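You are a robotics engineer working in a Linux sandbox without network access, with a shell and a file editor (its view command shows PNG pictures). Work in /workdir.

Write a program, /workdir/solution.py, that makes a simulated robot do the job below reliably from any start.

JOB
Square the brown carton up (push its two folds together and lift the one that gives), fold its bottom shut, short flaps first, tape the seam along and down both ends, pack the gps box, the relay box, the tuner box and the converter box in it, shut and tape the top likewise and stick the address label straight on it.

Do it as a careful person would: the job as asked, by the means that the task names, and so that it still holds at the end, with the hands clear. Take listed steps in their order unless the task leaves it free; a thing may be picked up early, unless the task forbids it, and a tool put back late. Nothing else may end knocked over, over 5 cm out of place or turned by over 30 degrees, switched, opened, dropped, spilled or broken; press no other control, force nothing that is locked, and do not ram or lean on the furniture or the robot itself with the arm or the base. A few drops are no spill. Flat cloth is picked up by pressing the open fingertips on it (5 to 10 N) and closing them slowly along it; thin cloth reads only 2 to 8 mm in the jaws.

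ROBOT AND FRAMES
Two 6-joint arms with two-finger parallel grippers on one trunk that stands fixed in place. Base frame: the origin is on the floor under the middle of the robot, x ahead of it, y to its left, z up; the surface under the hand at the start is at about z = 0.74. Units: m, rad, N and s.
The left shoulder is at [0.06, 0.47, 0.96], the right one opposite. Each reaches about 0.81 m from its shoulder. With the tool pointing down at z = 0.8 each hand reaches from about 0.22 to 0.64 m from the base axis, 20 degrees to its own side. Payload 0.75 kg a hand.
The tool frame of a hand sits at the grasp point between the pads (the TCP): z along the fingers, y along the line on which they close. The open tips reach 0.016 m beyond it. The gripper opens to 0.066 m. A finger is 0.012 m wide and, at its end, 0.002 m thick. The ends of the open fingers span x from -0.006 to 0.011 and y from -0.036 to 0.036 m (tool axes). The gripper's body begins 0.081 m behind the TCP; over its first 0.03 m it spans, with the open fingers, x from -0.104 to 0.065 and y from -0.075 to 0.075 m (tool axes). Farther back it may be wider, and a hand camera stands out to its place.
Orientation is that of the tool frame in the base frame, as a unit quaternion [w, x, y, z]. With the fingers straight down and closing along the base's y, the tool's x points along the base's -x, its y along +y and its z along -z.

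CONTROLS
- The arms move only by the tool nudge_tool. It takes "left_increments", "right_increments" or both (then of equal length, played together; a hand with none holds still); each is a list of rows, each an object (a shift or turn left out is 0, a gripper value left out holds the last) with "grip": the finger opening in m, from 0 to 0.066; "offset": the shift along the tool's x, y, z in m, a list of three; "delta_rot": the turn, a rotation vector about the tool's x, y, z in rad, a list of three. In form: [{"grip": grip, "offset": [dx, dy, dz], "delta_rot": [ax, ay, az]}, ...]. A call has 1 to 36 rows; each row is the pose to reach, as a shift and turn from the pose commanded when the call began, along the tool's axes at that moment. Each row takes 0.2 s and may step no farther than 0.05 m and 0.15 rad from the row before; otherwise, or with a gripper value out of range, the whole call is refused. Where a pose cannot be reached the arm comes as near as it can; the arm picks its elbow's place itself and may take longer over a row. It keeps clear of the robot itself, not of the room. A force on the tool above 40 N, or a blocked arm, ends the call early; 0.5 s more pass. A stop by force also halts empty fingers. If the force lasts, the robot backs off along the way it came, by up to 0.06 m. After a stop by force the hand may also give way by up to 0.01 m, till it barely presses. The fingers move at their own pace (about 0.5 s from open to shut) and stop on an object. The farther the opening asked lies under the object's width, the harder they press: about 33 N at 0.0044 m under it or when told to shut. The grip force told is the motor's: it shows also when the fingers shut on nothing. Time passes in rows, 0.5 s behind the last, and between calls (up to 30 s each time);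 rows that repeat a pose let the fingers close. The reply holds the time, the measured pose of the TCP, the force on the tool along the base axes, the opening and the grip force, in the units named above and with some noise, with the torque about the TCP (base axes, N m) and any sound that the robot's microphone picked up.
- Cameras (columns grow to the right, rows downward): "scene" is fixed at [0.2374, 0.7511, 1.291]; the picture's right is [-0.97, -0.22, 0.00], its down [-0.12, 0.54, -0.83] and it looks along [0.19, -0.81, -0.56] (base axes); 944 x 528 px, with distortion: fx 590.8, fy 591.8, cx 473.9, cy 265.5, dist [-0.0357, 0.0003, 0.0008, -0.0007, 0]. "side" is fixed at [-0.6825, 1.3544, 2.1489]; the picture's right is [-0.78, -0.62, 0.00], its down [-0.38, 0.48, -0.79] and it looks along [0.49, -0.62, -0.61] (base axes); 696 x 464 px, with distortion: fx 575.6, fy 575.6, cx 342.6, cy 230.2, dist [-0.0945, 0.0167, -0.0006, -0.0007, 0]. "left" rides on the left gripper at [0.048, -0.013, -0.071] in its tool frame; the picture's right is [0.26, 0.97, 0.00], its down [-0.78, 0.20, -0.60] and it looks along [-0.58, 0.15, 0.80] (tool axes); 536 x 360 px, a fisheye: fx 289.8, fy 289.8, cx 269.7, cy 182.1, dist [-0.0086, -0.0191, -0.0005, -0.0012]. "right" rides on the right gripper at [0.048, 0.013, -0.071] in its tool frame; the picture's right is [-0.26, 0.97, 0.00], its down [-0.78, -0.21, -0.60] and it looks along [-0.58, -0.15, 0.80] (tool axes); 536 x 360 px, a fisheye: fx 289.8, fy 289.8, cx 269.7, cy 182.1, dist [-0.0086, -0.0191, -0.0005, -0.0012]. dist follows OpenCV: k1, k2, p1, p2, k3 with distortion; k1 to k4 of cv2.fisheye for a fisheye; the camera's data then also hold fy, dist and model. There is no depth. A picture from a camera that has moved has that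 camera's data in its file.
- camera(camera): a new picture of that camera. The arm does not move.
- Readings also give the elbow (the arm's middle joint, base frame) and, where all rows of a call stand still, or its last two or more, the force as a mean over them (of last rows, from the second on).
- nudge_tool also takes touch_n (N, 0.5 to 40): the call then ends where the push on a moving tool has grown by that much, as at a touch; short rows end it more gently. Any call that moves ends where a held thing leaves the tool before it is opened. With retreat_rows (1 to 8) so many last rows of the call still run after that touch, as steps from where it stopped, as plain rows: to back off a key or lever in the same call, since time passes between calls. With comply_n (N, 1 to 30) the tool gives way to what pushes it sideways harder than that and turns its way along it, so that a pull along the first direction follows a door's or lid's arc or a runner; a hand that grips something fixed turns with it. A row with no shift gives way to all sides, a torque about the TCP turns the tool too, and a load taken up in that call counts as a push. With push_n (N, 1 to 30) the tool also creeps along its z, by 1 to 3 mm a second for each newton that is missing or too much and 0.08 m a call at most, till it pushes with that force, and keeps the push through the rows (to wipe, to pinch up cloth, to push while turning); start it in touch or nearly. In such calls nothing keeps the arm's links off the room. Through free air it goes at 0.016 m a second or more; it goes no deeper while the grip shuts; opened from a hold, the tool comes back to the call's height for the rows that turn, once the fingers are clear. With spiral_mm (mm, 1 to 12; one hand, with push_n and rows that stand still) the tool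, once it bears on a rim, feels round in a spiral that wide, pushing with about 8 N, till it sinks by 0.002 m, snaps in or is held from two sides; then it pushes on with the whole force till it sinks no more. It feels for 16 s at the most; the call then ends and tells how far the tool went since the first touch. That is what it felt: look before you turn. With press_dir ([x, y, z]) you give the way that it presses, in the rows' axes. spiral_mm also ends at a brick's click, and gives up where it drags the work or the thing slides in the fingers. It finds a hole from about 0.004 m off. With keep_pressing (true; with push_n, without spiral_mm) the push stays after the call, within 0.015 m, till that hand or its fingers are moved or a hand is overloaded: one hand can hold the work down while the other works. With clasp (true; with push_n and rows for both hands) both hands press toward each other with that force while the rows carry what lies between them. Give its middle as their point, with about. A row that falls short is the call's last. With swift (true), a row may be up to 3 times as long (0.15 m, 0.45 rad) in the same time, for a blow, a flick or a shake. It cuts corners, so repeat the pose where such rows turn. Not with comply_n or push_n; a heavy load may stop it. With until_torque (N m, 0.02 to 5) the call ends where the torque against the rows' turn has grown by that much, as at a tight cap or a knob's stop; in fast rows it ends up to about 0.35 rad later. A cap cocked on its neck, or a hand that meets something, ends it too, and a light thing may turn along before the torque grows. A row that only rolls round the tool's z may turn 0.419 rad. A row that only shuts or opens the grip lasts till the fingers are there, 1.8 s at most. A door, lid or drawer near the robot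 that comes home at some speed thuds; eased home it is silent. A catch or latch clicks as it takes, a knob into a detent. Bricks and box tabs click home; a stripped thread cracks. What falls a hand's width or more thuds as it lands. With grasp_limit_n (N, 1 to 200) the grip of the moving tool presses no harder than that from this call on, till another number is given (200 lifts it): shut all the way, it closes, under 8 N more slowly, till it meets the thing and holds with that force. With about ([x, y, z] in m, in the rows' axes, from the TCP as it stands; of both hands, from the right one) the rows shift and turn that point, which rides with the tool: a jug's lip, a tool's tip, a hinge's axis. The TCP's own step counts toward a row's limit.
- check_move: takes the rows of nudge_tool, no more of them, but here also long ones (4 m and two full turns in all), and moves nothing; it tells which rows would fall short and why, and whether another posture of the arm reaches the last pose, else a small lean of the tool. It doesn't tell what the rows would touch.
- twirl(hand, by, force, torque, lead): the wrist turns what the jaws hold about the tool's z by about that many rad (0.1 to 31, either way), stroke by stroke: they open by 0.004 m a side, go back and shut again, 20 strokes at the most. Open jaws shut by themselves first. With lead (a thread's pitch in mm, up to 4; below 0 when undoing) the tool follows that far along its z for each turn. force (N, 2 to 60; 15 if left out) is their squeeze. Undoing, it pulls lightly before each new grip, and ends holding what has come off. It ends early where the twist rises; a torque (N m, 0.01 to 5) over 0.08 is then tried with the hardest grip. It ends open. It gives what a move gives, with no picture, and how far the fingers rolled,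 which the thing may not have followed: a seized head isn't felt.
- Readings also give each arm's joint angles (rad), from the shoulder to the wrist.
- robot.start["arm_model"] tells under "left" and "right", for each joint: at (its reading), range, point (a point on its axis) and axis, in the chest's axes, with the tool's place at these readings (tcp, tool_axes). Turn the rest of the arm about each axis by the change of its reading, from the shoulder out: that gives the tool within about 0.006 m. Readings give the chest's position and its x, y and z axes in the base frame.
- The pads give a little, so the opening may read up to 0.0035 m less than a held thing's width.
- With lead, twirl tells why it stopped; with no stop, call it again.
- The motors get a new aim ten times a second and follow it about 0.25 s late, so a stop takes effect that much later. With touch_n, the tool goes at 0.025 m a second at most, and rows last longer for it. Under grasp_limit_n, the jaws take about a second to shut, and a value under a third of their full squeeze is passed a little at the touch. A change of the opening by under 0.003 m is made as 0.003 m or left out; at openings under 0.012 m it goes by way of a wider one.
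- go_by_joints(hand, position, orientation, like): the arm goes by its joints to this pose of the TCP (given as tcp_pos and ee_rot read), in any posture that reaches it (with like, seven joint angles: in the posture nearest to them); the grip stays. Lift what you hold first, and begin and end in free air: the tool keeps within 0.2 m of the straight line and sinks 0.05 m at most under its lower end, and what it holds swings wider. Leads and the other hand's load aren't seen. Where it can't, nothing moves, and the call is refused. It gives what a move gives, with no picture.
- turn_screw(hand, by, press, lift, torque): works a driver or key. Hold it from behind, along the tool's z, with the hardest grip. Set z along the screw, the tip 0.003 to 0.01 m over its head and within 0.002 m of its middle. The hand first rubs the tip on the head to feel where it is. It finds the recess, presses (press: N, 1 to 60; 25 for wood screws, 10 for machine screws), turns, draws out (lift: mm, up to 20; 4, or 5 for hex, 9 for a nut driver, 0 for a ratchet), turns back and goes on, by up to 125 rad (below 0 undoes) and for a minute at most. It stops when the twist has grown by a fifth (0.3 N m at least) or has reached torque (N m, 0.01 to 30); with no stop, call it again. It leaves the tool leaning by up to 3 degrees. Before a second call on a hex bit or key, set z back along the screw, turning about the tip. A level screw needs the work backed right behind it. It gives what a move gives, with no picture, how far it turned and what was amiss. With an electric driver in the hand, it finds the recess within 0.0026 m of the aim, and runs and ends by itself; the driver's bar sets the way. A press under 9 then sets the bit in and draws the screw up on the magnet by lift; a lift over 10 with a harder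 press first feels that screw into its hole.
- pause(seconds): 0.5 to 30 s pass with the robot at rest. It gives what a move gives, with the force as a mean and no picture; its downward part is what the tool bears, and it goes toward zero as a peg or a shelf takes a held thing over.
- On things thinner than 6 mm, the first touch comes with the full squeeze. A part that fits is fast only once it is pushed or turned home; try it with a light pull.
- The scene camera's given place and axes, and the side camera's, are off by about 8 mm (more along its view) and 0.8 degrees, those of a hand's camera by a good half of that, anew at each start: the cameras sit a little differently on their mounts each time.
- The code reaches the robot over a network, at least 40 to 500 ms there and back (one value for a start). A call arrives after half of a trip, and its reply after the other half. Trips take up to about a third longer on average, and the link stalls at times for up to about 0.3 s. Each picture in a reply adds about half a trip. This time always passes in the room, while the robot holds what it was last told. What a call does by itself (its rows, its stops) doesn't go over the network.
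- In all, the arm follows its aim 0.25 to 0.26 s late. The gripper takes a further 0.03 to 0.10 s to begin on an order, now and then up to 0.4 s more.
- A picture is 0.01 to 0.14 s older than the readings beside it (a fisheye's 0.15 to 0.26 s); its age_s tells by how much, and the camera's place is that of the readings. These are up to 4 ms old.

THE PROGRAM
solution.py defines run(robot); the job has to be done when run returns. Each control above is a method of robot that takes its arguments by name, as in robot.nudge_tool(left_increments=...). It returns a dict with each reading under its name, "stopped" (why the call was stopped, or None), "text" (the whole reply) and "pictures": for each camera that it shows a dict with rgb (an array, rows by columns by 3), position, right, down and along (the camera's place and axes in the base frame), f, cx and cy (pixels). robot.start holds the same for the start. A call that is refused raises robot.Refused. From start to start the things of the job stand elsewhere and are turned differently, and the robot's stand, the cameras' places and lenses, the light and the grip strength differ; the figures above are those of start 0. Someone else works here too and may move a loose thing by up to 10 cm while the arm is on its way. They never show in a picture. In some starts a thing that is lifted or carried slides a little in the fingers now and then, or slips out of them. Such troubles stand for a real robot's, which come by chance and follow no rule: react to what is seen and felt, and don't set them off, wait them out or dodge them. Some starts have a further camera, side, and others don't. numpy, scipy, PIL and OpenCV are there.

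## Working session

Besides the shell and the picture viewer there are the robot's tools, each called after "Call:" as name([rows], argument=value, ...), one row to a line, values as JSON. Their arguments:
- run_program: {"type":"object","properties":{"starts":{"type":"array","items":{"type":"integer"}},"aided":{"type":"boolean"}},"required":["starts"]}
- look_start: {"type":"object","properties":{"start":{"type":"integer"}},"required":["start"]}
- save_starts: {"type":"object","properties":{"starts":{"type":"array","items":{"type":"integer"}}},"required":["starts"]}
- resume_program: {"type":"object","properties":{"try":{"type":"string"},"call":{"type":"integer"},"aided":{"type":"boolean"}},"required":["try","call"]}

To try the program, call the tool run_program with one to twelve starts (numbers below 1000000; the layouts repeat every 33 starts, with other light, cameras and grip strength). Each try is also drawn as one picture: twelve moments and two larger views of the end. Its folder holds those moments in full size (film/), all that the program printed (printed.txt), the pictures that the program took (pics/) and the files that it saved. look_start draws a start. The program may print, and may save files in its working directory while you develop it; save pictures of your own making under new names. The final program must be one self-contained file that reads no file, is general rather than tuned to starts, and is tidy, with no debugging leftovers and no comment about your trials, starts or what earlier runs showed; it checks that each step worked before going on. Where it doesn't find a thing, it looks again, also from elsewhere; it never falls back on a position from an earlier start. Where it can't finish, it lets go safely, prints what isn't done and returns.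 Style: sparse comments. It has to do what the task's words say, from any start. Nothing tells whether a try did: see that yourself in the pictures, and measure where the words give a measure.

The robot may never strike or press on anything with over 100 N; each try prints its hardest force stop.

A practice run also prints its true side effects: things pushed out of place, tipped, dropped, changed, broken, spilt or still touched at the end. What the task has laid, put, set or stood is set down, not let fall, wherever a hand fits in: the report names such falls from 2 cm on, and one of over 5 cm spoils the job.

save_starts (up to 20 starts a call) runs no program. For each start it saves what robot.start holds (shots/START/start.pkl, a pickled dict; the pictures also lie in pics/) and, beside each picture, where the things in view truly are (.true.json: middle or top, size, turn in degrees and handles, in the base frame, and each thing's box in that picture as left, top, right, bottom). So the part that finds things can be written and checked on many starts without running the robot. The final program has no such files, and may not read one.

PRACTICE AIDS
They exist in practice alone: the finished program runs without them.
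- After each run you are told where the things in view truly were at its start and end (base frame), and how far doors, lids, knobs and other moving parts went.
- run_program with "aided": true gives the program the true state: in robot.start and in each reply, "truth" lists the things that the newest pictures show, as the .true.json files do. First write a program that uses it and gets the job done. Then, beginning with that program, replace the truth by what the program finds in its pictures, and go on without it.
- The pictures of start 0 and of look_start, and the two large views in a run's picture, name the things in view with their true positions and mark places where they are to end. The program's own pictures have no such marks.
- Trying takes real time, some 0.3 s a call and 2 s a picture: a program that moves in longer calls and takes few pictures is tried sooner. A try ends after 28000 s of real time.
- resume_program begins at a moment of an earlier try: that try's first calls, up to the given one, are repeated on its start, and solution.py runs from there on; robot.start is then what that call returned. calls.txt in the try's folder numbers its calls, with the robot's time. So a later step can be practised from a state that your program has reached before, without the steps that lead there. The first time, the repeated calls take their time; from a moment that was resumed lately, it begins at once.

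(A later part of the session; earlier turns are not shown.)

Call:
run_program(starts=[35,36,37,38,40,41,43,44], aided=true)

```text
start 35: the program ran to its end; ended at 935 s after 465 calls; force stops 0; side effects: none; picture: runs/138_start35/film.png
truly, at the start (base frame, m): brown carton middle [0.441, -0.091, 0.742], turned -72.0 degrees; gps box middle [0.408, 0.262, 0.76], turned -94.0 degrees; brown carton inside top [0.399, -0.105, 0.818], turned -72.0 degrees; relay box middle [0.41, 0.172, 0.757], turned -94.0 degrees; tuner box middle [0.531, 0.257, 0.756], turned -94.0 degrees; converter box middle [0.532, 0.164, 0.762], turned -94.0 degrees; address label middle [0.356, -0.589, 0.815], turned -78.0 degrees; black order tray middle [0.473, 0.213, 0.747], turned -94.0 degrees; brown carton left wall middle [0.431, -0.058, 0.748], turned to 2.0 degrees (shut 90.0, open 0.0); brown carton left bottom flap middle [0.35, -0.084, 0.748], turned to 0.0 degrees (shut 90.0, open 0.0); brown carton left top flap middle [0.512, -0.032, 0.748], turned to 0.0 degrees (shut 90.0, open 0.0); brown carton front bottom flap middle [0.357, -0.118, 0.742], turned to 0.0 degrees (shut 90.0, open 0.0); brown carton back bottom flap middle [0.402, -0.261, 0.751], turned to 0.0 degrees (shut 90.0, open 0.0); brown carton front top flap middle [0.526, -0.064, 0.742], turned to 0.0 degrees (shut 90.0, open 0.0); brown carton back wall middle [0.487, -0.234, 0.751], turned to 178.0 degrees (shut 90.0, open 0.0); brown carton back top flap middle [0.572, -0.207, 0.751], turned to 0.0 degrees (shut 90.0, open 0.0)
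truly, at the end (base frame, m): brown carton middle [0.447, -0.004, 0.792], turned -44.0 degrees; gps box middle [0.417, -0.039, 0.759], turned 46.0 degrees; brown carton inside top [0.395, -0.059, 0.748], turned -44.0 degrees; relay box middle [0.368, -0.002, 0.76], turned -42.0 degrees; tuner box middle [0.455, -0.082, 0.759], turned -43.0 degrees; converter box middle [0.419, -0.035, 0.793], turned -43.0 degrees; address label middle [0.418, -0.036, 0.845], turned 44.0 degrees; brown carton left top flap middle [0.341, -0.009, 0.835], turned to 95.7 degrees (shut 90.0, open 0.0); brown carton back top flap middle [0.368, -0.087, 0.843], turned to 90.6 degrees (shut 90.0, open 0.0); brown carton left wall middle [0.313, 0.018, 0.792], turned to 89.9 degrees (shut 90.0, open 0.0); brown carton front top flap middle [0.421, -0.031, 0.843], turned to 90.7 degrees (shut 90.0, open 0.0); brown carton back wall middle [0.341, -0.115, 0.792], turned to 90.1 degrees (shut 90.0, open 0.0); brown carton right top flap middle [0.448, -0.11, 0.835], turned to 95.7 degrees (shut 90.0, open 0.0); brown carton left bottom flap middle [0.341, -0.009, 0.745], turned to 89.7 degrees (shut 90.0, open 0.0); brown carton right wall middle [0.475, -0.137, 0.792], turned to 89.9 degrees (shut 90.0, open 0.0); brown carton back bottom flap middle [0.368, -0.087, 0.742], turned to 90.0 degrees (shut 90.0, open 0.0)
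truly, parts that move: brown carton left wall turns from 90 (shut) to 0 (open) degrees: 2 at the start, 2 to 135 on the way, 89.9 at the end; brown carton left bottom flap turns from 90 (shut) to 0 (open) degrees: 0 at the start, 0 to 151.2 on the way, 89.7 at the end; brown carton left top flap turns from 90 (shut) to 0 (open) degrees: 0 at the start, -0.8 to 148.9 on the way, 95.7 at the end; brown carton front bottom flap turns from 90 (shut) to 0 (open) degrees: 0 at the start, -0.2 to 91.1 on the way, 90 at the end; brown carton back bottom flap turns from 90 (shut) to 0 (open) degrees: 0 at the start, -0.7 to 91.1 on the way, 90 at the end; brown carton front top flap turns from 90 (shut) to 0 (open) degrees: 0 at the start, -1.5 to 90.9 on the way, 90.7 at the end; brown carton back wall turns from 90 (shut) to 0 (open) degrees: 178 at the start, 45 to 178 on the way, 90.1 at the end; brown carton back top flap turns from 90 (shut) to 0 (open) degrees: 0 at the start, -0.3 to 90.9 on the way, 90.6 at the end

start 36: the program ran to its end; ended at 387 s after 179 calls; force stops 0; side effects: pc gun is still touched; picture: runs/138_start36/film.png
truly, at the start (base frame, m): brown carton middle [0.408, -0.013, 0.742], turned -90.0 degrees; gps box middle [0.491, 0.372, 0.76], turned 149.0 degrees; brown carton inside top [0.363, -0.013, 0.818], turned -90.0 degrees; relay box middle [0.41, 0.412, 0.757], turned 149.0 degrees; tuner box middle [0.429, 0.265, 0.756], turned 149.0 degrees; converter box middle [0.346, 0.308, 0.762], turned 149.0 degrees; address label middle [0.342, -0.528, 0.815], turned -90.0 degrees; brown carton back bottom flap middle [0.319, -0.163, 0.751], turned to 0.0 degrees (shut 90.0, open 0.0); brown carton back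 wall middle [0.408, -0.163, 0.751], turned to 178.0 degrees (shut 90.0, open 0.0); brown carton front bottom flap middle [0.319, -0.013, 0.742], turned to 0.0 degrees (shut 90.0, open 0.0); brown carton left bottom flap middle [0.323, 0.022, 0.748], turned to 0.0 degrees (shut 90.0, open 0.0); brown carton left wall middle [0.408, 0.022, 0.748], turned to 2.0 degrees (shut 90.0, open 0.0); brown carton back top flap middle [0.497, -0.163, 0.751], turned to 0.0 degrees (shut 90.0, open 0.0); brown carton front top flap middle [0.497, -0.013, 0.742], turned to 0.0 degrees (shut 90.0, open 0.0); brown carton left top flap middle [0.493, 0.022, 0.748], turned to 0.0 degrees (shut 90.0, open 0.0); black order tray middle [0.417, 0.337, 0.747], turned 149.0 degrees
truly, at the end (base frame, m): brown carton middle [0.342, -0.116, 0.866], turned -46.0 degrees; gps box middle [0.491, 0.372, 0.76], turned 149.0 degrees; brown carton inside top [0.397, -0.062, 0.911], turned -46.0 degrees; relay box middle [0.41, 0.412, 0.757], turned 149.0 degrees; tuner box middle [0.429, 0.265, 0.756], turned 149.0 degrees; converter box middle [0.346, 0.308, 0.762], turned 149.0 degrees; address label middle [0.342, -0.528, 0.815], turned -90.0 degrees; red tape gun middle [0.558, -0.403, 0.9], turned -24.0 degrees; brown carton left bottom flap middle [0.346, -0.011, 0.913], turned to 90.9 degrees (shut 90.0, open 0.0); brown carton back bottom flap middle [0.427, -0.038, 0.917], turned to 90.4 degrees (shut 90.0, open 0.0); brown carton left wall middle [0.32, 0.017, 0.866], turned to 88.5 degrees (shut 90.0, open 0.0); brown carton back wall middle [0.454, -0.011, 0.866], turned to 91.5 degrees (shut 90.0, open 0.0); brown carton front bottom flap middle [0.369, -0.089, 0.917], turned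 to 90.3 degrees (shut 90.0, open 0.0); brown carton right bottom flap middle [0.45, -0.116, 0.912], turned to 91.8 degrees (shut 90.0, open 0.0); brown carton left top flap middle [0.32, 0.017, 0.782], turned to 0.0 degrees (shut 90.0, open 0.0); brown carton right wall middle [0.476, -0.144, 0.866], turned to 88.5 degrees (shut 90.0, open 0.0)
truly, parts that move: brown carton back bottom flap turns from 90 (shut) to 0 (open) degrees: 0 at the start, 0 to 90.5 on the way, 90.4 at the end; brown carton back wall turns from 90 (shut) to 0 (open) degrees: 178 at the start, 45 to 178 on the way, 91.5 at the end; brown carton front bottom flap turns from 90 (shut) to 0 (open) degrees: 0 at the start, -0.7 to 90.4 on the way, 90.3 at the end; brown carton left bottom flap turns from 90 (shut) to 0 (open) degrees: 0 at the start, 0 to 149.1 on the way, 90.9 at the end; brown carton left wall turns from 90 (shut) to 0 (open) degrees: 2 at the start, 2 to 135 on the way, 88.5 at the end; brown carton back top flap turns from 90 (shut) to 0 (open) degrees: 0 at the start, 0 to 3.9 on the way, 2.1 at the end; brown carton front top flap turns from 90 (shut) to 0 (open) degrees: 0 at the start, -1.8 to 2.3 on the way, 1.6 at the end; brown carton left top flap turns from 90 (shut) to 0 (open) degrees: 0 at the start, 0 to 0 on the way, 0 at the end
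T cut (161,69) 5,161,57 r1,7,-1 x8 F2,-6  w21.8 snap
MOVED 177 red tape gun [0.264, 0.081, 1.119] -45.0 [0.528, -0.199, 1.119] 73.0 0.06
['459,run', '1676,run', '1647,make_bottom', '1494,close', '1390,return_gun', '312,move', '334,leg', '204,follow'] <run_path>.Failed: the right wrist would pass its limit

start 37: the program ran to its end; ended at 278 s after 136 calls; force stops 0; side effects: pc carton back bottom is still touched; pc carton front bottom is still touched; picture: runs/138_start37/film.png
truly, at the start (base frame, m): brown carton middle [0.407, 0.009, 0.742], turned -67.0 degrees; gps box middle [0.373, 0.245, 0.76], turned -9.0 degrees; brown carton inside top [0.366, -0.009, 0.818], turned -67.0 degrees; relay box middle [0.463, 0.239, 0.757], turned -9.0 degrees; tuner box middle [0.389, 0.367, 0.756], turned -9.0 degrees; converter box middle [0.482, 0.359, 0.762], turned -9.0 degrees; address label middle [0.326, -0.479, 0.815], turned -83.0 degrees; black order tray middle [0.428, 0.305, 0.747], turned -9.0 degrees; brown carton left bottom flap middle [0.315, 0.007, 0.748], turned to 0.0 degrees (shut 90.0, open 0.0); brown carton front bottom flap middle [0.326, -0.027, 0.742], turned to 0.0 degrees (shut 90.0, open 0.0); brown carton back bottom flap middle [0.385, -0.164, 0.751], turned to 0.0 degrees (shut 90.0, open 0.0); brown carton left wall middle [0.393, 0.041, 0.748], turned to 2.0 degrees (shut 90.0, open 0.0); brown carton left top flap middle [0.471, 0.075, 0.748], turned to 0.0 degrees (shut 90.0, open 0.0); brown carton back wall middle [0.467, -0.129, 0.751], turned to 178.0 degrees (shut 90.0, open 0.0); brown carton front top flap middle [0.489, 0.044, 0.742], turned to 0.0 degrees (shut 90.0, open 0.0); brown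 carton back top flap middle [0.548, -0.094, 0.751], turned to 0.0 degrees (shut 90.0, open 0.0)
truly, at the end (base frame, m): brown carton middle [0.333, -0.124, 0.866], turned -44.0 degrees; gps box middle [0.373, 0.245, 0.76], turned -9.0 degrees; brown carton inside top [0.386, -0.069, 0.911], turned -44.0 degrees; relay box middle [0.463, 0.239, 0.757], turned -9.0 degrees; tuner box middle [0.389, 0.367, 0.756], turned -9.0 degrees; converter box middle [0.482, 0.359, 0.762], turned -9.0 degrees; address label middle [0.326, -0.479, 0.815], turned -83.0 degrees; brown carton left bottom flap middle [0.334, -0.019, 0.911], turned to 94.0 degrees (shut 90.0, open 0.0); brown carton left wall middle [0.307, 0.008, 0.866], turned to 89.1 degrees (shut 90.0, open 0.0); brown carton back bottom flap middle [0.415, -0.042, 0.917], turned to 90.6 degrees (shut 90.0, open 0.0); brown carton front bottom flap middle [0.359, -0.097, 0.917], turned to 89.5 degrees (shut 90.0, open 0.0); brown carton back wall middle [0.441, -0.015, 0.866], turned to 90.9 degrees (shut 90.0, open 0.0); brown carton right bottom flap middle [0.44, -0.121, 0.909], turned to 95.7 degrees (shut 90.0, open 0.0); brown carton left top flap middle [0.307, 0.008, 0.781], turned to 0.0 degrees (shut 90.0, open 0.0); brown carton back top flap middle [0.441, -0.015, 0.778], turned to 0.5 degrees (shut 90.0, open 0.0); brown carton front top flap middle [0.333, -0.124, 0.778], turned to 0.4 degrees (shut 90.0, open 0.0)
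truly, parts that move: brown carton left bottom flap turns from 90 (shut) to 0 (open) degrees: 0 at the start, 0 to 150.4 on the way, 94 at the end; brown carton front bottom flap turns from 90 (shut) to 0 (open) degrees: 0 at the start, -0.4 to 90.4 on the way, 89.5 at the end; brown carton back bottom flap turns from 90 (shut) to 0 (open) degrees: 0 at the start, 0 to 90.6 on the way, 90.6 at the end; brown carton left wall turns from 90 (shut) to 0 (open) degrees: 2 at the start, 2 to 135 on the way, 89.1 at the end; brown carton left top flap turns from 90 (shut) to 0 (open) degrees: 0 at the start, 0 to 0 on the way, 0 at the end; brown carton back wall turns from 90 (shut) to 0 (open) degrees: 178 at the start, 45 to 178 on the way, 90.9 at the end; brown carton front top flap turns from 90 (shut) to 0 (open) degrees: 0 at the start, -1.6 to 0.4 on the way, 0.4 at the end; brown carton back top flap turns from 90 (shut) to 0 (open) degrees: 0 at the start, 0 to 0.6 on the way, 0.5 at the end
seen shut bottom [133 t274] l1,-2,5 F-1,2,24 r0,1,0 F3,2,1 |
   find tape gun: ok (512 .85 .93 .39) err 3,5,1 0.7
['459,run', '1676,run', '1647,make_bottom', '1492,close', '1376,fetch_gun', '1029,approach', '1373,stance', '298,swing', '312,move', '327,leg', '190,need'] <run_path>.Failed: the right hand cannot reach [ 0.437 -0.346  0.943]

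start 38: the program ran to its end; ended at 388 s after 177 calls; force stops 0; side effects: none; picture: runs/138_start38/film.png
truly, at the start (base frame, m): brown carton middle [0.408, 0.037, 0.742], turned -90.0 degrees; gps box middle [0.357, 0.411, 0.76], turned -86.0 degrees; brown carton inside top [0.363, 0.037, 0.818], turned -90.0 degrees; relay box middle [0.371, 0.322, 0.757], turned -86.0 degrees; tuner box middle [0.479, 0.423, 0.756], turned -86.0 degrees; converter box middle [0.493, 0.331, 0.762], turned -86.0 degrees; address label middle [0.342, -0.478, 0.815], turned -90.0 degrees; brown carton back bottom flap middle [0.319, -0.113, 0.751], turned to 0.0 degrees (shut 90.0, open 0.0); brown carton front bottom flap middle [0.319, 0.037, 0.742], turned to 0.0 degrees (shut 90.0, open 0.0); black order tray middle [0.428, 0.371, 0.747], turned -86.0 degrees; brown carton left bottom flap middle [0.323, 0.072, 0.748], turned to 0.0 degrees (shut 90.0, open 0.0); brown carton back wall middle [0.408, -0.113, 0.751], turned to 178.0 degrees (shut 90.0, open 0.0); brown carton left wall middle [0.408, 0.072, 0.748], turned to 2.0 degrees (shut 90.0, open 0.0); brown carton back top flap middle [0.497, -0.113, 0.751], turned to 0.0 degrees (shut 90.0, open 0.0); brown carton front top flap middle [0.497, 0.037, 0.742], turned to 0.0 degrees (shut 90.0, open 0.0); brown carton left top flap middle [0.493, 0.072, 0.748], turned to 0.0 degrees (shut 90.0, open 0.0)
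truly, at the end (base frame, m): brown carton middle [0.338, -0.116, 0.866], turned -44.0 degrees; gps box middle [0.357, 0.411, 0.76], turned -86.0 degrees; brown carton inside top [0.391, -0.06, 0.911], turned -44.0 degrees; relay box middle [0.371, 0.322, 0.757], turned -86.0 degrees; tuner box middle [0.479, 0.423, 0.756], turned -86.0 degrees; converter box middle [0.493, 0.331, 0.762], turned -86.0 degrees; address label middle [0.342, -0.478, 0.815], turned -90.0 degrees; brown carton left bottom flap middle [0.336, -0.008, 0.91], turned to 95.2 degrees (shut 90.0, open 0.0); brown carton back bottom flap middle [0.415, -0.03, 0.917], turned to 90.6 degrees (shut 90.0, open 0.0); brown carton left wall middle [0.308, 0.018, 0.866], turned to 91.2 degrees (shut 90.0, open 0.0); brown carton back wall middle [0.441, -0.002, 0.866], turned to 88.8 degrees (shut 90.0, open 0.0); brown carton front bottom flap middle [0.364, -0.088, 0.917], turned to 90.5 degrees (shut 90.0, open 0.0); brown carton left top flap middle [0.308, 0.018, 0.782], turned to 0.0 degrees (shut 90.0, open 0.0); brown carton back top flap middle [0.44, -0.003, 0.778], turned to 1.7 degrees (shut 90.0, open 0.0); brown carton right wall middle [0.471, -0.136, 0.866], turned to 91.2 degrees (shut 90.0, open 0.0); brown carton front top flap middle [0.339, -0.115, 0.778], turned to 1.8 degrees (shut 90.0, open 0.0)
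truly, parts that move: brown carton back bottom flap turns from 90 (shut) to 0 (open) degrees: 0 at the start, 0 to 90.8 on the way, 90.6 at the end; brown carton front bottom flap turns from 90 (shut) to 0 (open) degrees: 0 at the start, -1.8 to 90.6 on the way, 90.5 at the end; brown carton left bottom flap turns from 90 (shut) to 0 (open) degrees: 0 at the start, 0 to 149.1 on the way, 95.2 at the end; brown carton back wall turns from 90 (shut) to 0 (open) degrees: 178 at the start, 45 to 178 on the way, 88.8 at the end; brown carton left wall turns from 90 (shut) to 0 (open) degrees: 2 at the start, 2 to 135 on the way, 91.2 at the end; brown carton back top flap turns from 90 (shut) to 0 (open) degrees: 0 at the start, 0 to 4.5 on the way, 1.7 at the end; brown carton front top flap turns from 90 (shut) to 0 (open) degrees: 0 at the start, -1.1 to 2 on the way, 1.8 at the end; brown carton left top flap turns from 90 (shut) to 0 (open) degrees: 0 at the start, 0 to 0 on the way, 0 at the end
STOP 176 nudge_tool stopped in row 5 (right hand): the held thing left the tool; the commanded pose is now the measured one ['make_bottom', 'close', 'return_gun', 'move', 'play']
EXTRA thud the held thing left the tool; the commanded pose is now the measured one
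['459,run', '1676,run', '1647,make_bottom', '1494,close', '1387,return_gun', '322,move', '288,play'] <run_path>.Stopped: stopped in row 5 (right hand): the held thing left the tool; the commanded pose is now the measured one

start 40: the program ran to its end; ended at 384 s after 173 calls; force stops 0; side effects: pc carton back bottom is still touched; pc gun is still touched; picture: runs/138_start40/film.png
truly, at the start (base frame, m): brown carton middle [0.374, 0.02, 0.742], turned -82.0 degrees; gps box middle [0.399, 0.399, 0.76], turned -124.0 degrees; brown carton inside top [0.329, 0.014, 0.818], turned -82.0 degrees; relay box middle [0.355, 0.32, 0.757], turned -124.0 degrees; tuner box middle [0.503, 0.333, 0.756], turned -124.0 degrees; converter box middle [0.456, 0.252, 0.762], turned -124.0 degrees; address label middle [0.333, -0.476, 0.815], turned -84.0 degrees; brown carton back bottom flap middle [0.307, -0.141, 0.751], turned to 0.0 degrees (shut 90.0, open 0.0); brown carton front bottom flap middle [0.286, 0.008, 0.742], turned to 0.0 degrees (shut 90.0, open 0.0); brown carton left bottom flap middle [0.284, 0.043, 0.748], turned to 0.0 degrees (shut 90.0, open 0.0); brown carton back wall middle [0.395, -0.128, 0.751], turned to 178.0 degrees (shut 90.0, open 0.0); black order tray middle [0.43, 0.324, 0.747], turned -124.0 degrees; brown carton left wall middle [0.369, 0.055, 0.748], turned to 2.0 degrees (shut 90.0, open 0.0); brown carton left top flap middle [0.453, 0.067, 0.748], turned to 0.0 degrees (shut 90.0, open 0.0); brown carton back top flap middle [0.483, -0.115, 0.751], turned to 0.0 degrees (shut 90.0, open 0.0); brown carton front top flap middle [0.461, 0.033, 0.742], turned to 0.0 degrees (shut 90.0, open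 0.0)
truly, at the end (base frame, m): brown carton middle [0.343, -0.119, 0.866], turned -42.0 degrees; gps box middle [0.399, 0.399, 0.76], turned -124.0 degrees; brown carton inside top [0.395, -0.062, 0.911], turned -42.0 degrees; relay box middle [0.355, 0.32, 0.757], turned -124.0 degrees; tuner box middle [0.503, 0.333, 0.756], turned -124.0 degrees; converter box middle [0.456, 0.252, 0.762], turned -124.0 degrees; address label middle [0.333, -0.476, 0.815], turned -84.0 degrees; brown carton left bottom flap middle [0.339, -0.009, 0.911], turned to 93.0 degrees (shut 90.0, open 0.0); brown carton back bottom flap middle [0.417, -0.03, 0.917], turned to 90.4 degrees (shut 90.0, open 0.0); red tape gun middle [0.228, 0.092, 0.983], turned -42.0 degrees; brown carton back wall middle [0.443, -0.002, 0.866], turned to 88.2 degrees (shut 90.0, open 0.0); brown carton left wall middle [0.31, 0.015, 0.866], turned to 91.8 degrees (shut 90.0, open 0.0); brown carton front bottom flap middle [0.369, -0.09, 0.917], turned to 90.3 degrees (shut 90.0, open 0.0); brown carton back top flap middle [0.44, -0.004, 0.778], turned to 5.3 degrees (shut 90.0, open 0.0); brown carton left top flap middle [0.31, 0.015, 0.781], turned to 0.0 degrees (shut 90.0, open 0.0); brown carton front top flap middle [0.343, -0.118, 0.778], turned to 1.5 degrees (shut 90.0, open 0.0)
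truly, parts that move: brown carton back bottom flap turns from 90 (shut) to 0 (open) degrees: 0 at the start, -0.2 to 90.5 on the way, 90.4 at the end; brown carton front bottom flap turns from 90 (shut) to 0 (open) degrees: 0 at the start, -1.4 to 90.4 on the way, 90.3 at the end; brown carton left bottom flap turns from 90 (shut) to 0 (open) degrees: 0 at the start, -0.8 to 147.3 on the way, 93 at the end; brown carton back wall turns from 90 (shut) to 0 (open) degrees: 178 at the start, 45 to 178 on the way, 88.2 at the end; brown carton left wall turns from 90 (shut) to 0 (open) degrees: 2 at the start, 2 to 135 on the way, 91.8 at the end; brown carton left top flap turns from 90 (shut) to 0 (open) degrees: 0 at the start, 0 to 0 on the way, 0 at the end; brown carton back top flap turns from 90 (shut) to 0 (open) degrees: 0 at the start, 0 to 5.7 on the way, 5.3 at the end; brown carton front top flap turns from 90 (shut) to 0 (open) degrees: 0 at the start, -1.7 to 1.5 on the way, 1.5 at the end
T stick 5.5 (112,-4) 2,124,-38 r0,-5,-11 x-8 F7,-7  w24.5 
T stick 7.0 (108,-4) 3,125,-45 r0,-5,-13 x-10 F6,-8  w25.4 
['459,run', '1676,run', '1647,make_bottom', '1493,close', '1464,tape'] UnboundLocalError: cannot access local variable 'dip' where it is not associated with a value

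start 41: the program ran to its end; ended at 414 s after 198 calls; force stops 0; side effects: pc carton is still touched; picture: runs/138_start41/film.png
truly, at the start (base frame, m): brown carton middle [0.479, 0.06, 0.742], turned -84.0 degrees; gps box middle [0.557, 0.285, 0.76], turned 75.0 degrees; brown carton inside top [0.435, 0.056, 0.818], turned -84.0 degrees; relay box middle [0.573, 0.374, 0.757], turned 75.0 degrees; tuner box middle [0.437, 0.314, 0.756], turned 75.0 degrees; converter box middle [0.455, 0.406, 0.762], turned 75.0 degrees; address label middle [0.444, -0.521, 0.815], turned -84.0 degrees; brown carton back bottom flap middle [0.405, -0.098, 0.751], turned to 0.0 degrees (shut 90.0, open 0.0); brown carton front bottom flap middle [0.391, 0.052, 0.742], turned to 0.0 degrees (shut 90.0, open 0.0); brown carton left bottom flap middle [0.391, 0.087, 0.748], turned to 0.0 degrees (shut 90.0, open 0.0); brown carton back wall middle [0.494, -0.089, 0.751], turned to 178.0 degrees (shut 90.0, open 0.0); black order tray middle [0.503, 0.346, 0.747], turned 75.0 degrees; brown carton left wall middle [0.476, 0.095, 0.748], turned to 2.0 degrees (shut 90.0, open 0.0); brown carton left top flap middle [0.56, 0.104, 0.748], turned to 0.0 degrees (shut 90.0, open 0.0); brown carton back top flap middle [0.582, -0.08, 0.751], turned to 0.0 degrees (shut 90.0, open 0.0); brown carton front top flap middle [0.567, 0.069, 0.742], turned to 0.0 degrees (shut 90.0, open 0.0)
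truly, at the end (base frame, m): brown carton middle [0.246, -0.057, 0.85], turned -49.0 degrees; gps box middle [0.557, 0.285, 0.76], turned 75.0 degrees; brown carton inside top [0.295, -0.007, 0.905], turned -49.0 degrees; relay box middle [0.573, 0.374, 0.757], turned 75.0 degrees; tuner box middle [0.437, 0.314, 0.756], turned 75.0 degrees; converter box middle [0.455, 0.406, 0.762], turned 75.0 degrees; address label middle [0.444, -0.521, 0.815], turned -84.0 degrees; brown carton left bottom flap middle [0.246, 0.052, 0.9], turned to 89.7 degrees (shut 90.0, open 0.0); brown carton back bottom flap middle [0.319, 0.023, 0.915], turned to 89.5 degrees (shut 90.0, open 0.0); brown carton left wall middle [0.228, 0.08, 0.85], turned to 92.4 degrees (shut 90.0, open 0.0); brown carton front bottom flap middle [0.266, -0.033, 0.906], turned to 89.4 degrees (shut 90.0, open 0.0); brown carton back wall middle [0.355, 0.049, 0.87], turned to 87.6 degrees (shut 90.0, open 0.0); brown carton right bottom flap middle [0.34, -0.061, 0.913], turned to 89.7 degrees (shut 90.0, open 0.0); brown carton right wall middle [0.373, -0.088, 0.871], turned to 92.4 degrees (shut 90.0, open 0.0); brown carton left top flap middle [0.242, 0.081, 0.766], turned to 0.8 degrees (shut 90.0, open 0.0); brown carton back top flap middle [0.37, 0.051, 0.783], turned to -0.8 degrees (shut 90.0, open 0.0)
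truly, parts that move: brown carton back bottom flap turns from 90 (shut) to 0 (open) degrees: 0 at the start, -0.5 to 90.5 on the way, 89.5 at the end; brown carton front bottom flap turns from 90 (shut) to 0 (open) degrees: 0 at the start, -0.1 to 90.4 on the way, 89.4 at the end; brown carton left bottom flap turns from 90 (shut) to 0 (open) degrees: 0 at the start, -1.3 to 142.6 on the way, 89.7 at the end; brown carton back wall turns from 90 (shut) to 0 (open) degrees: 178 at the start, 45 to 178 on the way, 87.6 at the end; brown carton left wall turns from 90 (shut) to 0 (open) degrees: 2 at the start, 2 to 135 on the way, 92.4 at the end; brown carton left top flap turns from 90 (shut) to 0 (open) degrees: 0 at the start, 0 to 0.8 on the way, 0.8 at the end; brown carton back top flap turns from 90 (shut) to 0 (open) degrees: 0 at the start, -2 to 3.7 on the way, -0.8 at the end; brown carton front top flap turns from 90 (shut) to 0 (open) degrees: 0 at the start, -1 to 2.2 on the way, 2 at the end
   find taped bottom: NONE (201 .21 .76 .10) (266 .21 .83) err -2,2,1 -3.6 TRULY shut bottom
   find taped bottom: NONE (290 .25 .84 .14) (155 .20 .64) err -5,6,1 -0.0 TRULY shut bottom
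['459,run', '1676,run', '1647,make_bottom', '1495,close', '1039,inspect', '1022,seek'] <run_path>.Failed: the taped bottom is not to be seen

start 43: the program ran to its end; ended at 278 s after 135 calls; force stops 0; side effects: pc carton back bottom is still touched; pc carton front bottom is still touched; picture: runs/138_start43/film.png
truly, at the start (base frame, m): brown carton middle [0.401, 0.036, 0.742], turned -80.0 degrees; gps box middle [0.456, 0.404, 0.76], turned -167.0 degrees; brown carton inside top [0.357, 0.028, 0.818], turned -80.0 degrees; relay box middle [0.37, 0.376, 0.757], turned -167.0 degrees; tuner box middle [0.486, 0.285, 0.756], turned -167.0 degrees; converter box middle [0.397, 0.257, 0.762], turned -167.0 degrees; address label middle [0.373, -0.498, 0.815], turned -95.0 degrees; black order tray middle [0.427, 0.328, 0.747], turned -167.0 degrees; brown carton left wall middle [0.395, 0.071, 0.748], turned to 2.0 degrees (shut 90.0, open 0.0); brown carton left top flap middle [0.478, 0.086, 0.748], turned to 0.0 degrees (shut 90.0, open 0.0); brown carton back bottom flap middle [0.341, -0.127, 0.751], turned to 0.0 degrees (shut 90.0, open 0.0); brown carton front bottom flap middle [0.314, 0.02, 0.742], turned to 0.0 degrees (shut 90.0, open 0.0); brown carton left bottom flap middle [0.311, 0.055, 0.748], turned to 0.0 degrees (shut 90.0, open 0.0); brown carton front top flap middle [0.489, 0.052, 0.742], turned to 0.0 degrees (shut 90.0, open 0.0); brown carton back wall middle [0.428, -0.111, 0.751], turned to 178.0 degrees (shut 90.0, open 0.0); brown carton back top flap middle [0.516, -0.095, 0.751], turned to 0.0 degrees (shut 90.0, open 0.0)
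truly, at the end (base frame, m): brown carton middle [0.332, -0.121, 0.866], turned -45.0 degrees; gps box middle [0.456, 0.404, 0.76], turned -167.0 degrees; brown carton inside top [0.387, -0.067, 0.911], turned -45.0 degrees; relay box middle [0.37, 0.376, 0.757], turned -167.0 degrees; tuner box middle [0.486, 0.285, 0.756], turned -167.0 degrees; converter box middle [0.397, 0.257, 0.762], turned -167.0 degrees; address label middle [0.373, -0.498, 0.815], turned -95.0 degrees; brown carton left bottom flap middle [0.334, -0.012, 0.91], turned to 94.2 degrees (shut 90.0, open 0.0); brown carton front bottom flap middle [0.359, -0.094, 0.917], turned to 89.5 degrees (shut 90.0, open 0.0); brown carton back bottom flap middle [0.411, -0.036, 0.917], turned to 90.5 degrees (shut 90.0, open 0.0); brown carton left wall middle [0.306, 0.014, 0.866], turned to 91.8 degrees (shut 90.0, open 0.0); brown carton back wall middle [0.438, -0.009, 0.866], turned to 88.2 degrees (shut 90.0, open 0.0); brown carton right bottom flap middle [0.436, -0.118, 0.912], turned to 91.9 degrees (shut 90.0, open 0.0); brown carton left top flap middle [0.306, 0.014, 0.781], turned to 0.0 degrees (shut 90.0, open 0.0); brown carton front top flap middle [0.333, -0.121, 0.778], turned to 0.5 degrees (shut 90.0, open 0.0); brown carton back top flap middle [0.436, -0.011, 0.778], turned to 3.4 degrees (shut 90.0, open 0.0)
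truly, parts that move: brown carton left wall turns from 90 (shut) to 0 (open) degrees: 2 at the start, 2 to 135 on the way, 91.8 at the end; brown carton left top flap turns from 90 (shut) to 0 (open) degrees: 0 at the start, 0 to 0 on the way, 0 at the end; brown carton back bottom flap turns from 90 (shut) to 0 (open) degrees: 0 at the start, -0.2 to 90.5 on the way, 90.5 at the end; brown carton front bottom flap turns from 90 (shut) to 0 (open) degrees: 0 at the start, -0.4 to 90.3 on the way, 89.5 at the end; brown carton left bottom flap turns from 90 (shut) to 0 (open) degrees: 0 at the start, -0.5 to 148.1 on the way, 94.2 at the end; brown carton front top flap turns from 90 (shut) to 0 (open) degrees: 0 at the start, -1.4 to 0.5 on the way, 0.5 at the end; brown carton back wall turns from 90 (shut) to 0 (open) degrees: 178 at the start, 45 to 178 on the way, 88.2 at the end; brown carton back top flap turns from 90 (shut) to 0 (open) degrees: 0 at the start, 0 to 3.4 on the way, 3.4 at the end
seen shut bottom [132 t274] l2,1,1 F-2,2,24 r-1,-1,0 F2,3,1 | ktf=3
   find tape gun: ok (625 .87 .96 .86) err 5,11,0 0.8
['459,run', '1676,run', '1647,make_bottom', '1492,close', '1376,fetch_gun', '1029,approach', '1373,stance', '298,swing', '312,move', '327,leg', '190,need'] <run_path>.Failed: the right hand cannot reach [ 0.434 -0.331  0.943]

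start 44: the program ran to its end; ended at 661 s after 346 calls; force stops 0; side effects: pc carton right top is still touched; tuner box was let fall 4 cm into its place; picture: runs/138_start44/film.png
truly, at the start (base frame, m): brown carton middle [0.449, 0.025, 0.742], turned -98.0 degrees; gps box middle [0.54, 0.367, 0.76], turned 146.0 degrees; brown carton inside top [0.405, 0.031, 0.818], turned -98.0 degrees; relay box middle [0.461, 0.412, 0.757], turned 146.0 degrees; tuner box middle [0.473, 0.264, 0.756], turned 146.0 degrees; converter box middle [0.392, 0.311, 0.762], turned 146.0 degrees; address label middle [0.358, -0.545, 0.815], turned -102.0 degrees; brown carton back bottom flap middle [0.341, -0.112, 0.751], turned to 0.0 degrees (shut 90.0, open 0.0); brown carton front bottom flap middle [0.361, 0.037, 0.742], turned to 0.0 degrees (shut 90.0, open 0.0); brown carton back wall middle [0.429, -0.123, 0.751], turned to 178.0 degrees (shut 90.0, open 0.0); brown carton right bottom flap middle [0.341, -0.147, 0.744], turned to -0.0 degrees (shut 90.0, open 0.0); brown carton left bottom flap middle [0.37, 0.071, 0.748], turned to 0.0 degrees (shut 90.0, open 0.0); brown carton left wall middle [0.454, 0.06, 0.748], turned to 2.0 degrees (shut 90.0, open 0.0); brown carton back top flap middle [0.517, -0.135, 0.751], turned to 0.0 degrees (shut 90.0, open 0.0); brown carton front top flap middle [0.537, 0.014, 0.742], turned to 0.0 degrees (shut 90.0, open 0.0); brown carton left top flap middle [0.538, 0.049, 0.748], turned to 0.0 degrees (shut 90.0, open 0.0)
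truly, at the end (base frame, m): brown carton middle [0.452, 0.001, 0.792], turned -94.0 degrees; gps box middle [0.417, -0.003, 0.76], turned 176.0 degrees; brown carton inside top [0.376, 0.006, 0.748], turned -94.0 degrees; relay box middle [0.403, 0.066, 0.76], turned 88.0 degrees; tuner box middle [0.393, -0.052, 0.759], turned 85.0 degrees; converter box middle [0.409, 0.005, 0.794], turned 87.0 degrees; address label middle [0.358, -0.545, 0.815], turned -102.0 degrees; brown carton right top flap middle [0.369, -0.102, 0.877], turned to 0.3 degrees (shut 90.0, open 0.0); brown carton left top flap middle [0.381, 0.103, 0.873], turned to 27.3 degrees (shut 90.0, open 0.0); brown carton right wall middle [0.369, -0.102, 0.792], turned to 92.3 degrees (shut 90.0, open 0.0); brown carton left wall middle [0.383, 0.121, 0.792], turned to 92.3 degrees (shut 90.0, open 0.0); brown carton front top flap middle [0.452, 0.001, 0.881], turned to -0.2 degrees (shut 90.0, open 0.0); brown carton back top flap middle [0.3, 0.017, 0.881], turned to 0.9 degrees (shut 90.0, open 0.0); brown carton right bottom flap middle [0.373, -0.064, 0.746], turned to 89.8 degrees (shut 90.0, open 0.0); brown carton left bottom flap middle [0.379, 0.083, 0.746], turned to 89.8 degrees (shut 90.0, open 0.0); brown carton back wall middle [0.299, 0.017, 0.792], turned to 87.7 degrees (shut 90.0, open 0.0)
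truly, parts that move: brown carton back bottom flap turns from 90 (shut) to 0 (open) degrees: 0 at the start, 0 to 90.4 on the way, 90.1 at the end; brown carton front bottom flap turns from 90 (shut) to 0 (open) degrees: 0 at the start, -0.5 to 90.4 on the way, 90.1 at the end; brown carton back wall turns from 90 (shut) to 0 (open) degrees: 178 at the start, 45 to 178 on the way, 87.7 at the end; brown carton right bottom flap turns from 90 (shut) to 0 (open) degrees: -0 at the start, -1.1 to 149.9 on the way, 89.8 at the end; brown carton left bottom flap turns from 90 (shut) to 0 (open) degrees: 0 at the start, 0 to 149.2 on the way, 89.8 at the end; brown carton left wall turns from 90 (shut) to 0 (open) degrees: 2 at the start, 2 to 135 on the way, 92.3 at the end; brown carton back top flap turns from 90 (shut) to 0 (open) degrees: 0 at the start, 0 to 1.2 on the way, 0.9 at the end; brown carton front top flap turns from 90 (shut) to 0 (open) degrees: 0 at the start, -0.2 to 1.6 on the way, -0.2 at the end
== fill [341 t649] l-1,-1,1 F2,-3,2 r0,-3,-3 F-2,-3,-1 |
pinched 0.0 2.7 [346 t661] l1,-1,-2 F-1,0,1 r5,2,7 F-1,-1,0 | rtf=0
['459,run', '1676,run', '1662,make_top', '1481,close', '1282,carry', '1203,nip'] <run_path>.Failed: the fingers missed a flap
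```

```bash
cd /workdir; for s in 35 36 38 40 41 44; do echo == $s; ./tl 138 $s | sed -E 's/ find [a-z ]*: ok \([^;]*;//g; s/ x-?[0-9]+ F[-0-9]+,[-0-9]+//g; s/ \[[0-9. ]+\]//g; s/stick /s/g; s/ w2/ w/g' | cut -c1-1500; grep -h cover runs/138_start$s/log.txt; done
```

```text
== 35
held 1.1 [131 t276] l1,-3,1 F0,2,27 r1,0,1 F-1,0,-2 | kbf=91 fbf=91 ftf=1 lbf=102 rbf=101 336,-122,866 y-46 t9; held 0.1 r-3.7,1.0;hover (-140,50) 0,-142,48 r-5,1,0 w2.1;at (-140,-39) -1,-142,-42 r-5,1,0 w2.1;s2.5 (-124,-41) 6,-126,-46 r-4,3,0 w2.0;s4.0 (-124,-41) 4,-127,-47 r-4,2,1 w2.0 R;up (-122,-29) 11,-128,-40 r-3,5,2 w2.1;up (-122,-9) 15,-128,-21 r-2,5,3 w2.1;edge (-102,26) 18,-110,16 r-1,6,3 w2.3; held -19.1 r-1.4,5.7;over (-102,19) 16,-109,15 r-2,6,1 w1.8;land (-103,15) 2,-107,14 r-1,6,0 w1.8 R;quarter (-58,15) 4,-60,13 r1,6,0 w1.8 R; held -19.0 r-1.8,5.0;along (-14,16) 2,-16,13 r-1,5,0 w1.8;end (90,15) 3,86,14 r0,5,0 w1.8 RR;round (135,-4) 2,131,-4 r-1,5,0 w1.8 R;s2.5 (128,-6) 2,125,-8 r-1,6,-1 w1.8;s4.0 (127,-5) 1,124,-8 r-1,5,-1 w2.0 R;down 12 (126,-21) 1,126,-30 r0,5,-3 w2.1 R;down 29 (125,-29) 2,125,-38 r0,5,-3 w2.1;down 37 (126,-36) 2,125,-45 r0,5,-3 w2.1;cut (160,66) 2,166,61 r1,5,-3 w2.1 snap;held 2.9 [365 t731] l4,-3,3 F-2,1,23 r-1,-2,-3 F1,0,-3 | ktf=91 fbf=90 ftf=91 ltf=98 rtf=98; held -4.6 r-5.8,1.5;hover (-139,48) 5,-136,50 r-5,2,-1 w2.1;at (-140,-40) 4,-138,-40 r-5,3,0 w2.0;s2.5 (-127,-42) 8,-128,-49 r-3,4,1 w2.0 R;up (-126,-27) 17,-128,-38 r-2,6,3 w2.1;up (-125,-10) 23,-129,-23 r-1,8,4 w2.1;edge (-103,26) 26,-110,16 r-1,9,4 w2.3; held -27.9 r-4.3,8.5;over (-101,18) 23,-105,16 r-2,8,1 w1.8;land (-102,14) 5,-104,14 r-1,9,0 w1.8 snapR;quarter (-58,14) 4,-60,14 r0,9,0 w1.8 R; held -29.0 r-5.9,8.8;along (-14,14) 3,-18,13 r1,8,0 w1.8;end (94,13) 0,91,14 r0,8,

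   cover 8888888888888
   cover 8888888880188
== 36
held 3.5 [130 t276] l2,-1,3 F0,0,24 r0,1,-4 F0,-1,-2 | ftf=2 lbf=92 rbf=94 342,-114,866 y-46 t90; held -4.3 r-4.5,3.2;hover (-141,48) 9,-142,48 r-5,3,0 w2.1;at (-139,-41) 2,-141,-44 r-4,3,1 w2.1;s2.5 (-123,-40) 5,-126,-45 r-4,5,1 w1.8 R;up (-123,-28) 8,-126,-34 r-2,6,2 w1.8 R;up (-123,-7) 8,-126,-12 r-3,5,2 w1.8;edge (-103,25) 10,-108,19 r-3,6,2 w1.8 R; held -15.2 r-2.9,5.3;over (-104,22) 7,-110,20 r-4,6,2 w1.8;land (-118,5) -6,-124,4 r-2,6,2 w1.6;quarter (-91,6) -3,-118,8 r-3,7,8 w3.0 R; held -18.8 r-0.1,6.3;along (-16,13) 1,-44,14 r-1,6,8 w3.3;end (93,11) 2,66,14 r-1,7,8 w3.0 RR;round (136,-1) 9,126,-6 r0,8,0 w1.6;s2.5 (134,-5) 9,127,-13 r0,9,-1 w1.6 snapR;down 9 (133,-19) 6,126,-26 r0,8,-1 w1.8 R;down 26 (133,-28) 6,126,-35 r1,7,-1 w1.8;down 34 (133,-37) 6,126,-44 r1,7,-1 w1.8 R;cut (161,69) 5,161,57 r1,7,-1 w1.8 snap;['459,run', '1676,run', '1647,make_bottom', '1494,close', '1390,return_gun', '312,move', '334,leg', '204,follo;

== 38
held 0.6 [130 t282] l2,-1,1 F0,3,27 r0,2,0 F1,0,-2 | kbf=91 ftf=1 lbf=100 lw=91 rbf=95 340,-114,866 y-44 t90; held -6.9 r-4.7,2.7;hover (-142,49) 10,-139,44 r-3,3,1 w1.8;at (-140,-39) 6,-138,-46 r-2,4,1 w1.8;s2.5 (-127,-42) 5,-127,-52 r-2,4,3 w1.8 R;up (-126,-28) 10,-128,-41 r-1,6,3 w1.8;up (-125,-10) 12,-126,-21 r-2,6,3 w1.8 R;edge (-102,28) 14,-106,16 r-2,7,4 w1.8 R; held -23.2 r-5.9,7.8;over (-102,20) 15,-107,16 r-1,7,2 w1.6;land (-103,17) 0,-108,14 r-1,7,1 w1.6 R;quarter (-57,17) 1,-61,14 r0,8,1 w1.6 R; held -23.4 r-0.8,6.9;along (-15,16) 2,-20,14 r1,7,1 w1.6;end (90,15) -3,88,14 r-2,7,1 w1.6 RR;round (136,-5) -7,135,-4 r-1,7,0 w1.6 R;s2.5 (128,-6) -5,127,-8 r-1,7,0 w1.6 R;down 10 (128,-21) -3,127,-22 r0,7,0 w1.6 R;down 25 (128,-29) -5,127,-30 r0,6,0 w1.6;down 33 (128,-42) -5,127,-43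 r0,6,0 w1.6 R;cut (161,66) -4,162,63 r0,7,-1 w1.6 snap;STOP 176 nudge_tool stopped in row 5 (right hand): the held thing left the tool; the commanded pose is now the;EXTRA thud the held thing left the tool; the commanded pose is now the measured one;['459,run', '1676,run', '1647,make_bottom', '1494,close', '1387,return_gun', '322,move', '288,play'] <run_path;

== 40
held 0.7 [130 t291] l0,0,1 F-1,2,26 r0,0,-1 F0,0,-2 | ftf=1 lbf=95 rbf=92 343,-118,866 y-42 t90; held 18.1 r1.4,-5.8;hover (-140,47) -15,-142,47 r1,-5,1 w1.7;at (-139,-40) 0,-142,-39 r0,-5,0 w1.7;s2.5 (-125,-41) 1,-127,-43 r0,-5,1 w1.7;s4.0 (-123,-39) -3,-127,-46 r-1,-6,2 w2.0;s5.5 (-117,-40) -1,-127,-55 r-1,-6,5 w2.6 R;up (-112,-25) 2,-127,-52 r0,-5,9 w3.6;up (-111,-9) -2,-126,-35 r-1,-6,9 w3.6;edge (-104,27) -2,-124,3 r-2,-6,9 w3.6; held 13.5 r-0.8,-4.8;over (-101,20) 2,-104,18 r-1,-4,1 w1.7;land (-106,16) -1,-109,14 r0,-4,0 w1.7 snapR;quarter (-59,17) 0,-65,14 r1,-4,1 w1.7 R; held 17.6 r-0.6,-6.2;along (-15,16) -4,-20,14 r0,-5,1 w1.7;end (90,16) -2,85,14 r-1,-6,1 w1.7 RR;round (137,-4) -5,133,-6 r0,-7,-1 w1.7 R;s2.5 (124,-6) -4,126,-19 r0,-6,-4 w2.6;s4.0 (117,-4) 0,125,-30 r0,-6,-8 w3.6;s5.5 (112,-4) 2,124,-38 r0,-5,-11 w4.5;s7.0 (108,-4) 3,125,-45 r0,-5,-13 w5.4;['459,run', '1676,run', '1647,make_bottom', '1493,close', '1464,tape'] UnboundLocalError: cannot access local ;

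== 41
held 1.4 [129 t269] l2,-5,1 F-1,2,28 r-2,1,0 F0,-1,-2 | ftf=2 lbf=92 rbf=91 337,-123,866 y-46 t90; held -10.1 r-2.3,2.8;hover (-139,46) 11,-138,41 r-2,4,1 w1.7;at (-139,-41) 4,-139,-46 r-2,4,1 w1.7;s2.5 (-126,-37) 4,-128,-44 r-3,4,1 w2.0 R;up (-123,-24) 7,-127,-33 r-2,5,2 w2.0;up (-121,-3) 8,-126,-12 r-1,5,2 w2.0;edge (-105,22) 6,-108,15 r-2,4,2 w2.0 R; held -17.8 r-1.9,4.8;over (-104,23) 7,-108,19 r-4,5,1 w1.7;land (-122,6) -6,-126,2 r-1,5,1 w1.7;quarter (-82,0) 3,-125,-2 r-1,8,10 w4.3 R; find shut bottom: NONE (167 .22 .83) err -1,-3,1 -2.3 TRULY shut bottom; held -29.0 r-0.2,9.0;along (-47,3) 7,-123,12 r-2,9,18 t87 w7.0;end (57,9) 36,-109,11 r0,14,13 t80 w5.1;round (134,16) 39,11,15 r1,14,0 t84 w1.7;s2.5 (109,19) 42,-15,19 r2,14,0 t84 w1.7;s4.0 (106,19) 40,-18,20 r1,13,1 t84 w1.7;s5.5 (101,19) 43,-24,20 r1,13,1 t84 w1.7;s7.0 (95,20) 43,-29,22 r1,13,1 t84 w1.7;down -16 (91,11) 43,-35,20 r2,13,2 t85 w2.0;down -3 (92,2) 43,-35,20 r2,13,5 t86 w2.4;down 10 (92,-8) 42,-37,19 r2,13,8 t86 w3.6;down 37 (91,-12) 39,-38,19 r2,12,9 t86 w3.9;cut (163,68) 22,43,52 r1,8,0 t84 w1.7; find taped bottom: NONE (270 .23 .78 .18) (275 .20 .91) err -1,1,7 -1.4 TRULY shut bottom; find taped bottom: NONE (201 .21 .76 .10) (266 .21 .83) err -2,2,1 -3.6 TRULY shut bottom; find taped bottom: NONE (290 .25 .84 .14) (155 .20 .64) err -5,6,1 -0.0 TRULY shut bottom;['459,run', '1676,run', '1647,make_bottom', '1495,close', '1039,inspect', '1022,seek'] <run_path>.Failed: the ;

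== 44
held 1.5 [130 t269] l4,-2,2 F-2,2,28 r2,-1,-3 F0,1,-2 | kbf=90 ftf=0 lbf=92 339,-125,866 y-46 t90; held -14.2 r-0.4,3.1;hover (-141,51) 9,-140,55 r0,3,-1 w1.7;at (-138,-41) -3,-137,-39 r-1,3,-1 w1.7;s2.5 (-128,-44) 3,-127,-44 r0,4,0 w1.7;s4.0 (-128,-44) 3,-127,-44 r0,4,0 w1.7 R;up (-127,-32) 1,-127,-36 r-1,4,1 w1.7 R;up (-128,-11) 2,-127,-14 r0,4,1 w1.7;edge (-103,26) 6,-102,23 r0,4,0 w1.7 R; held -17.6 r-1.8,4.1;over (-104,19) 2,-107,17 r-2,4,0 w1.7;land (-108,17) 3,-113,14 r0,4,1 w1.7;quarter (-63,17) 1,-67,14 r-1,4,0 w1.7 R; held -15.3 r-0.2,2.8;along (-20,16) 3,-22,14 r-2,4,0 w1.7;end (87,17) 2,83,14 r-1,3,0 w1.7 RRR;round (135,-5) 2,130,-5 r-1,3,0 w1.7 R;s2.5 (131,-7) 0,125,-8 r-1,3,-1 w1.7 R;down 11 (130,-22) 1,127,-27 r0,3,-2 w1.7 R;down 26 (130,-30) -1,126,-34 r-1,3,-2 w1.7;down 34 (130,-39) 0,125,-42 r0,3,-1 w1.7 R;cut (161,67) 1,161,64 r0,3,-1 w1.7 snap;['459,run', '1676,run', '1662,make_top', '1481,close', '1282,carry', '1203,nip'] <run_path>.Failed: the finger;

   cover 8888988888977
```

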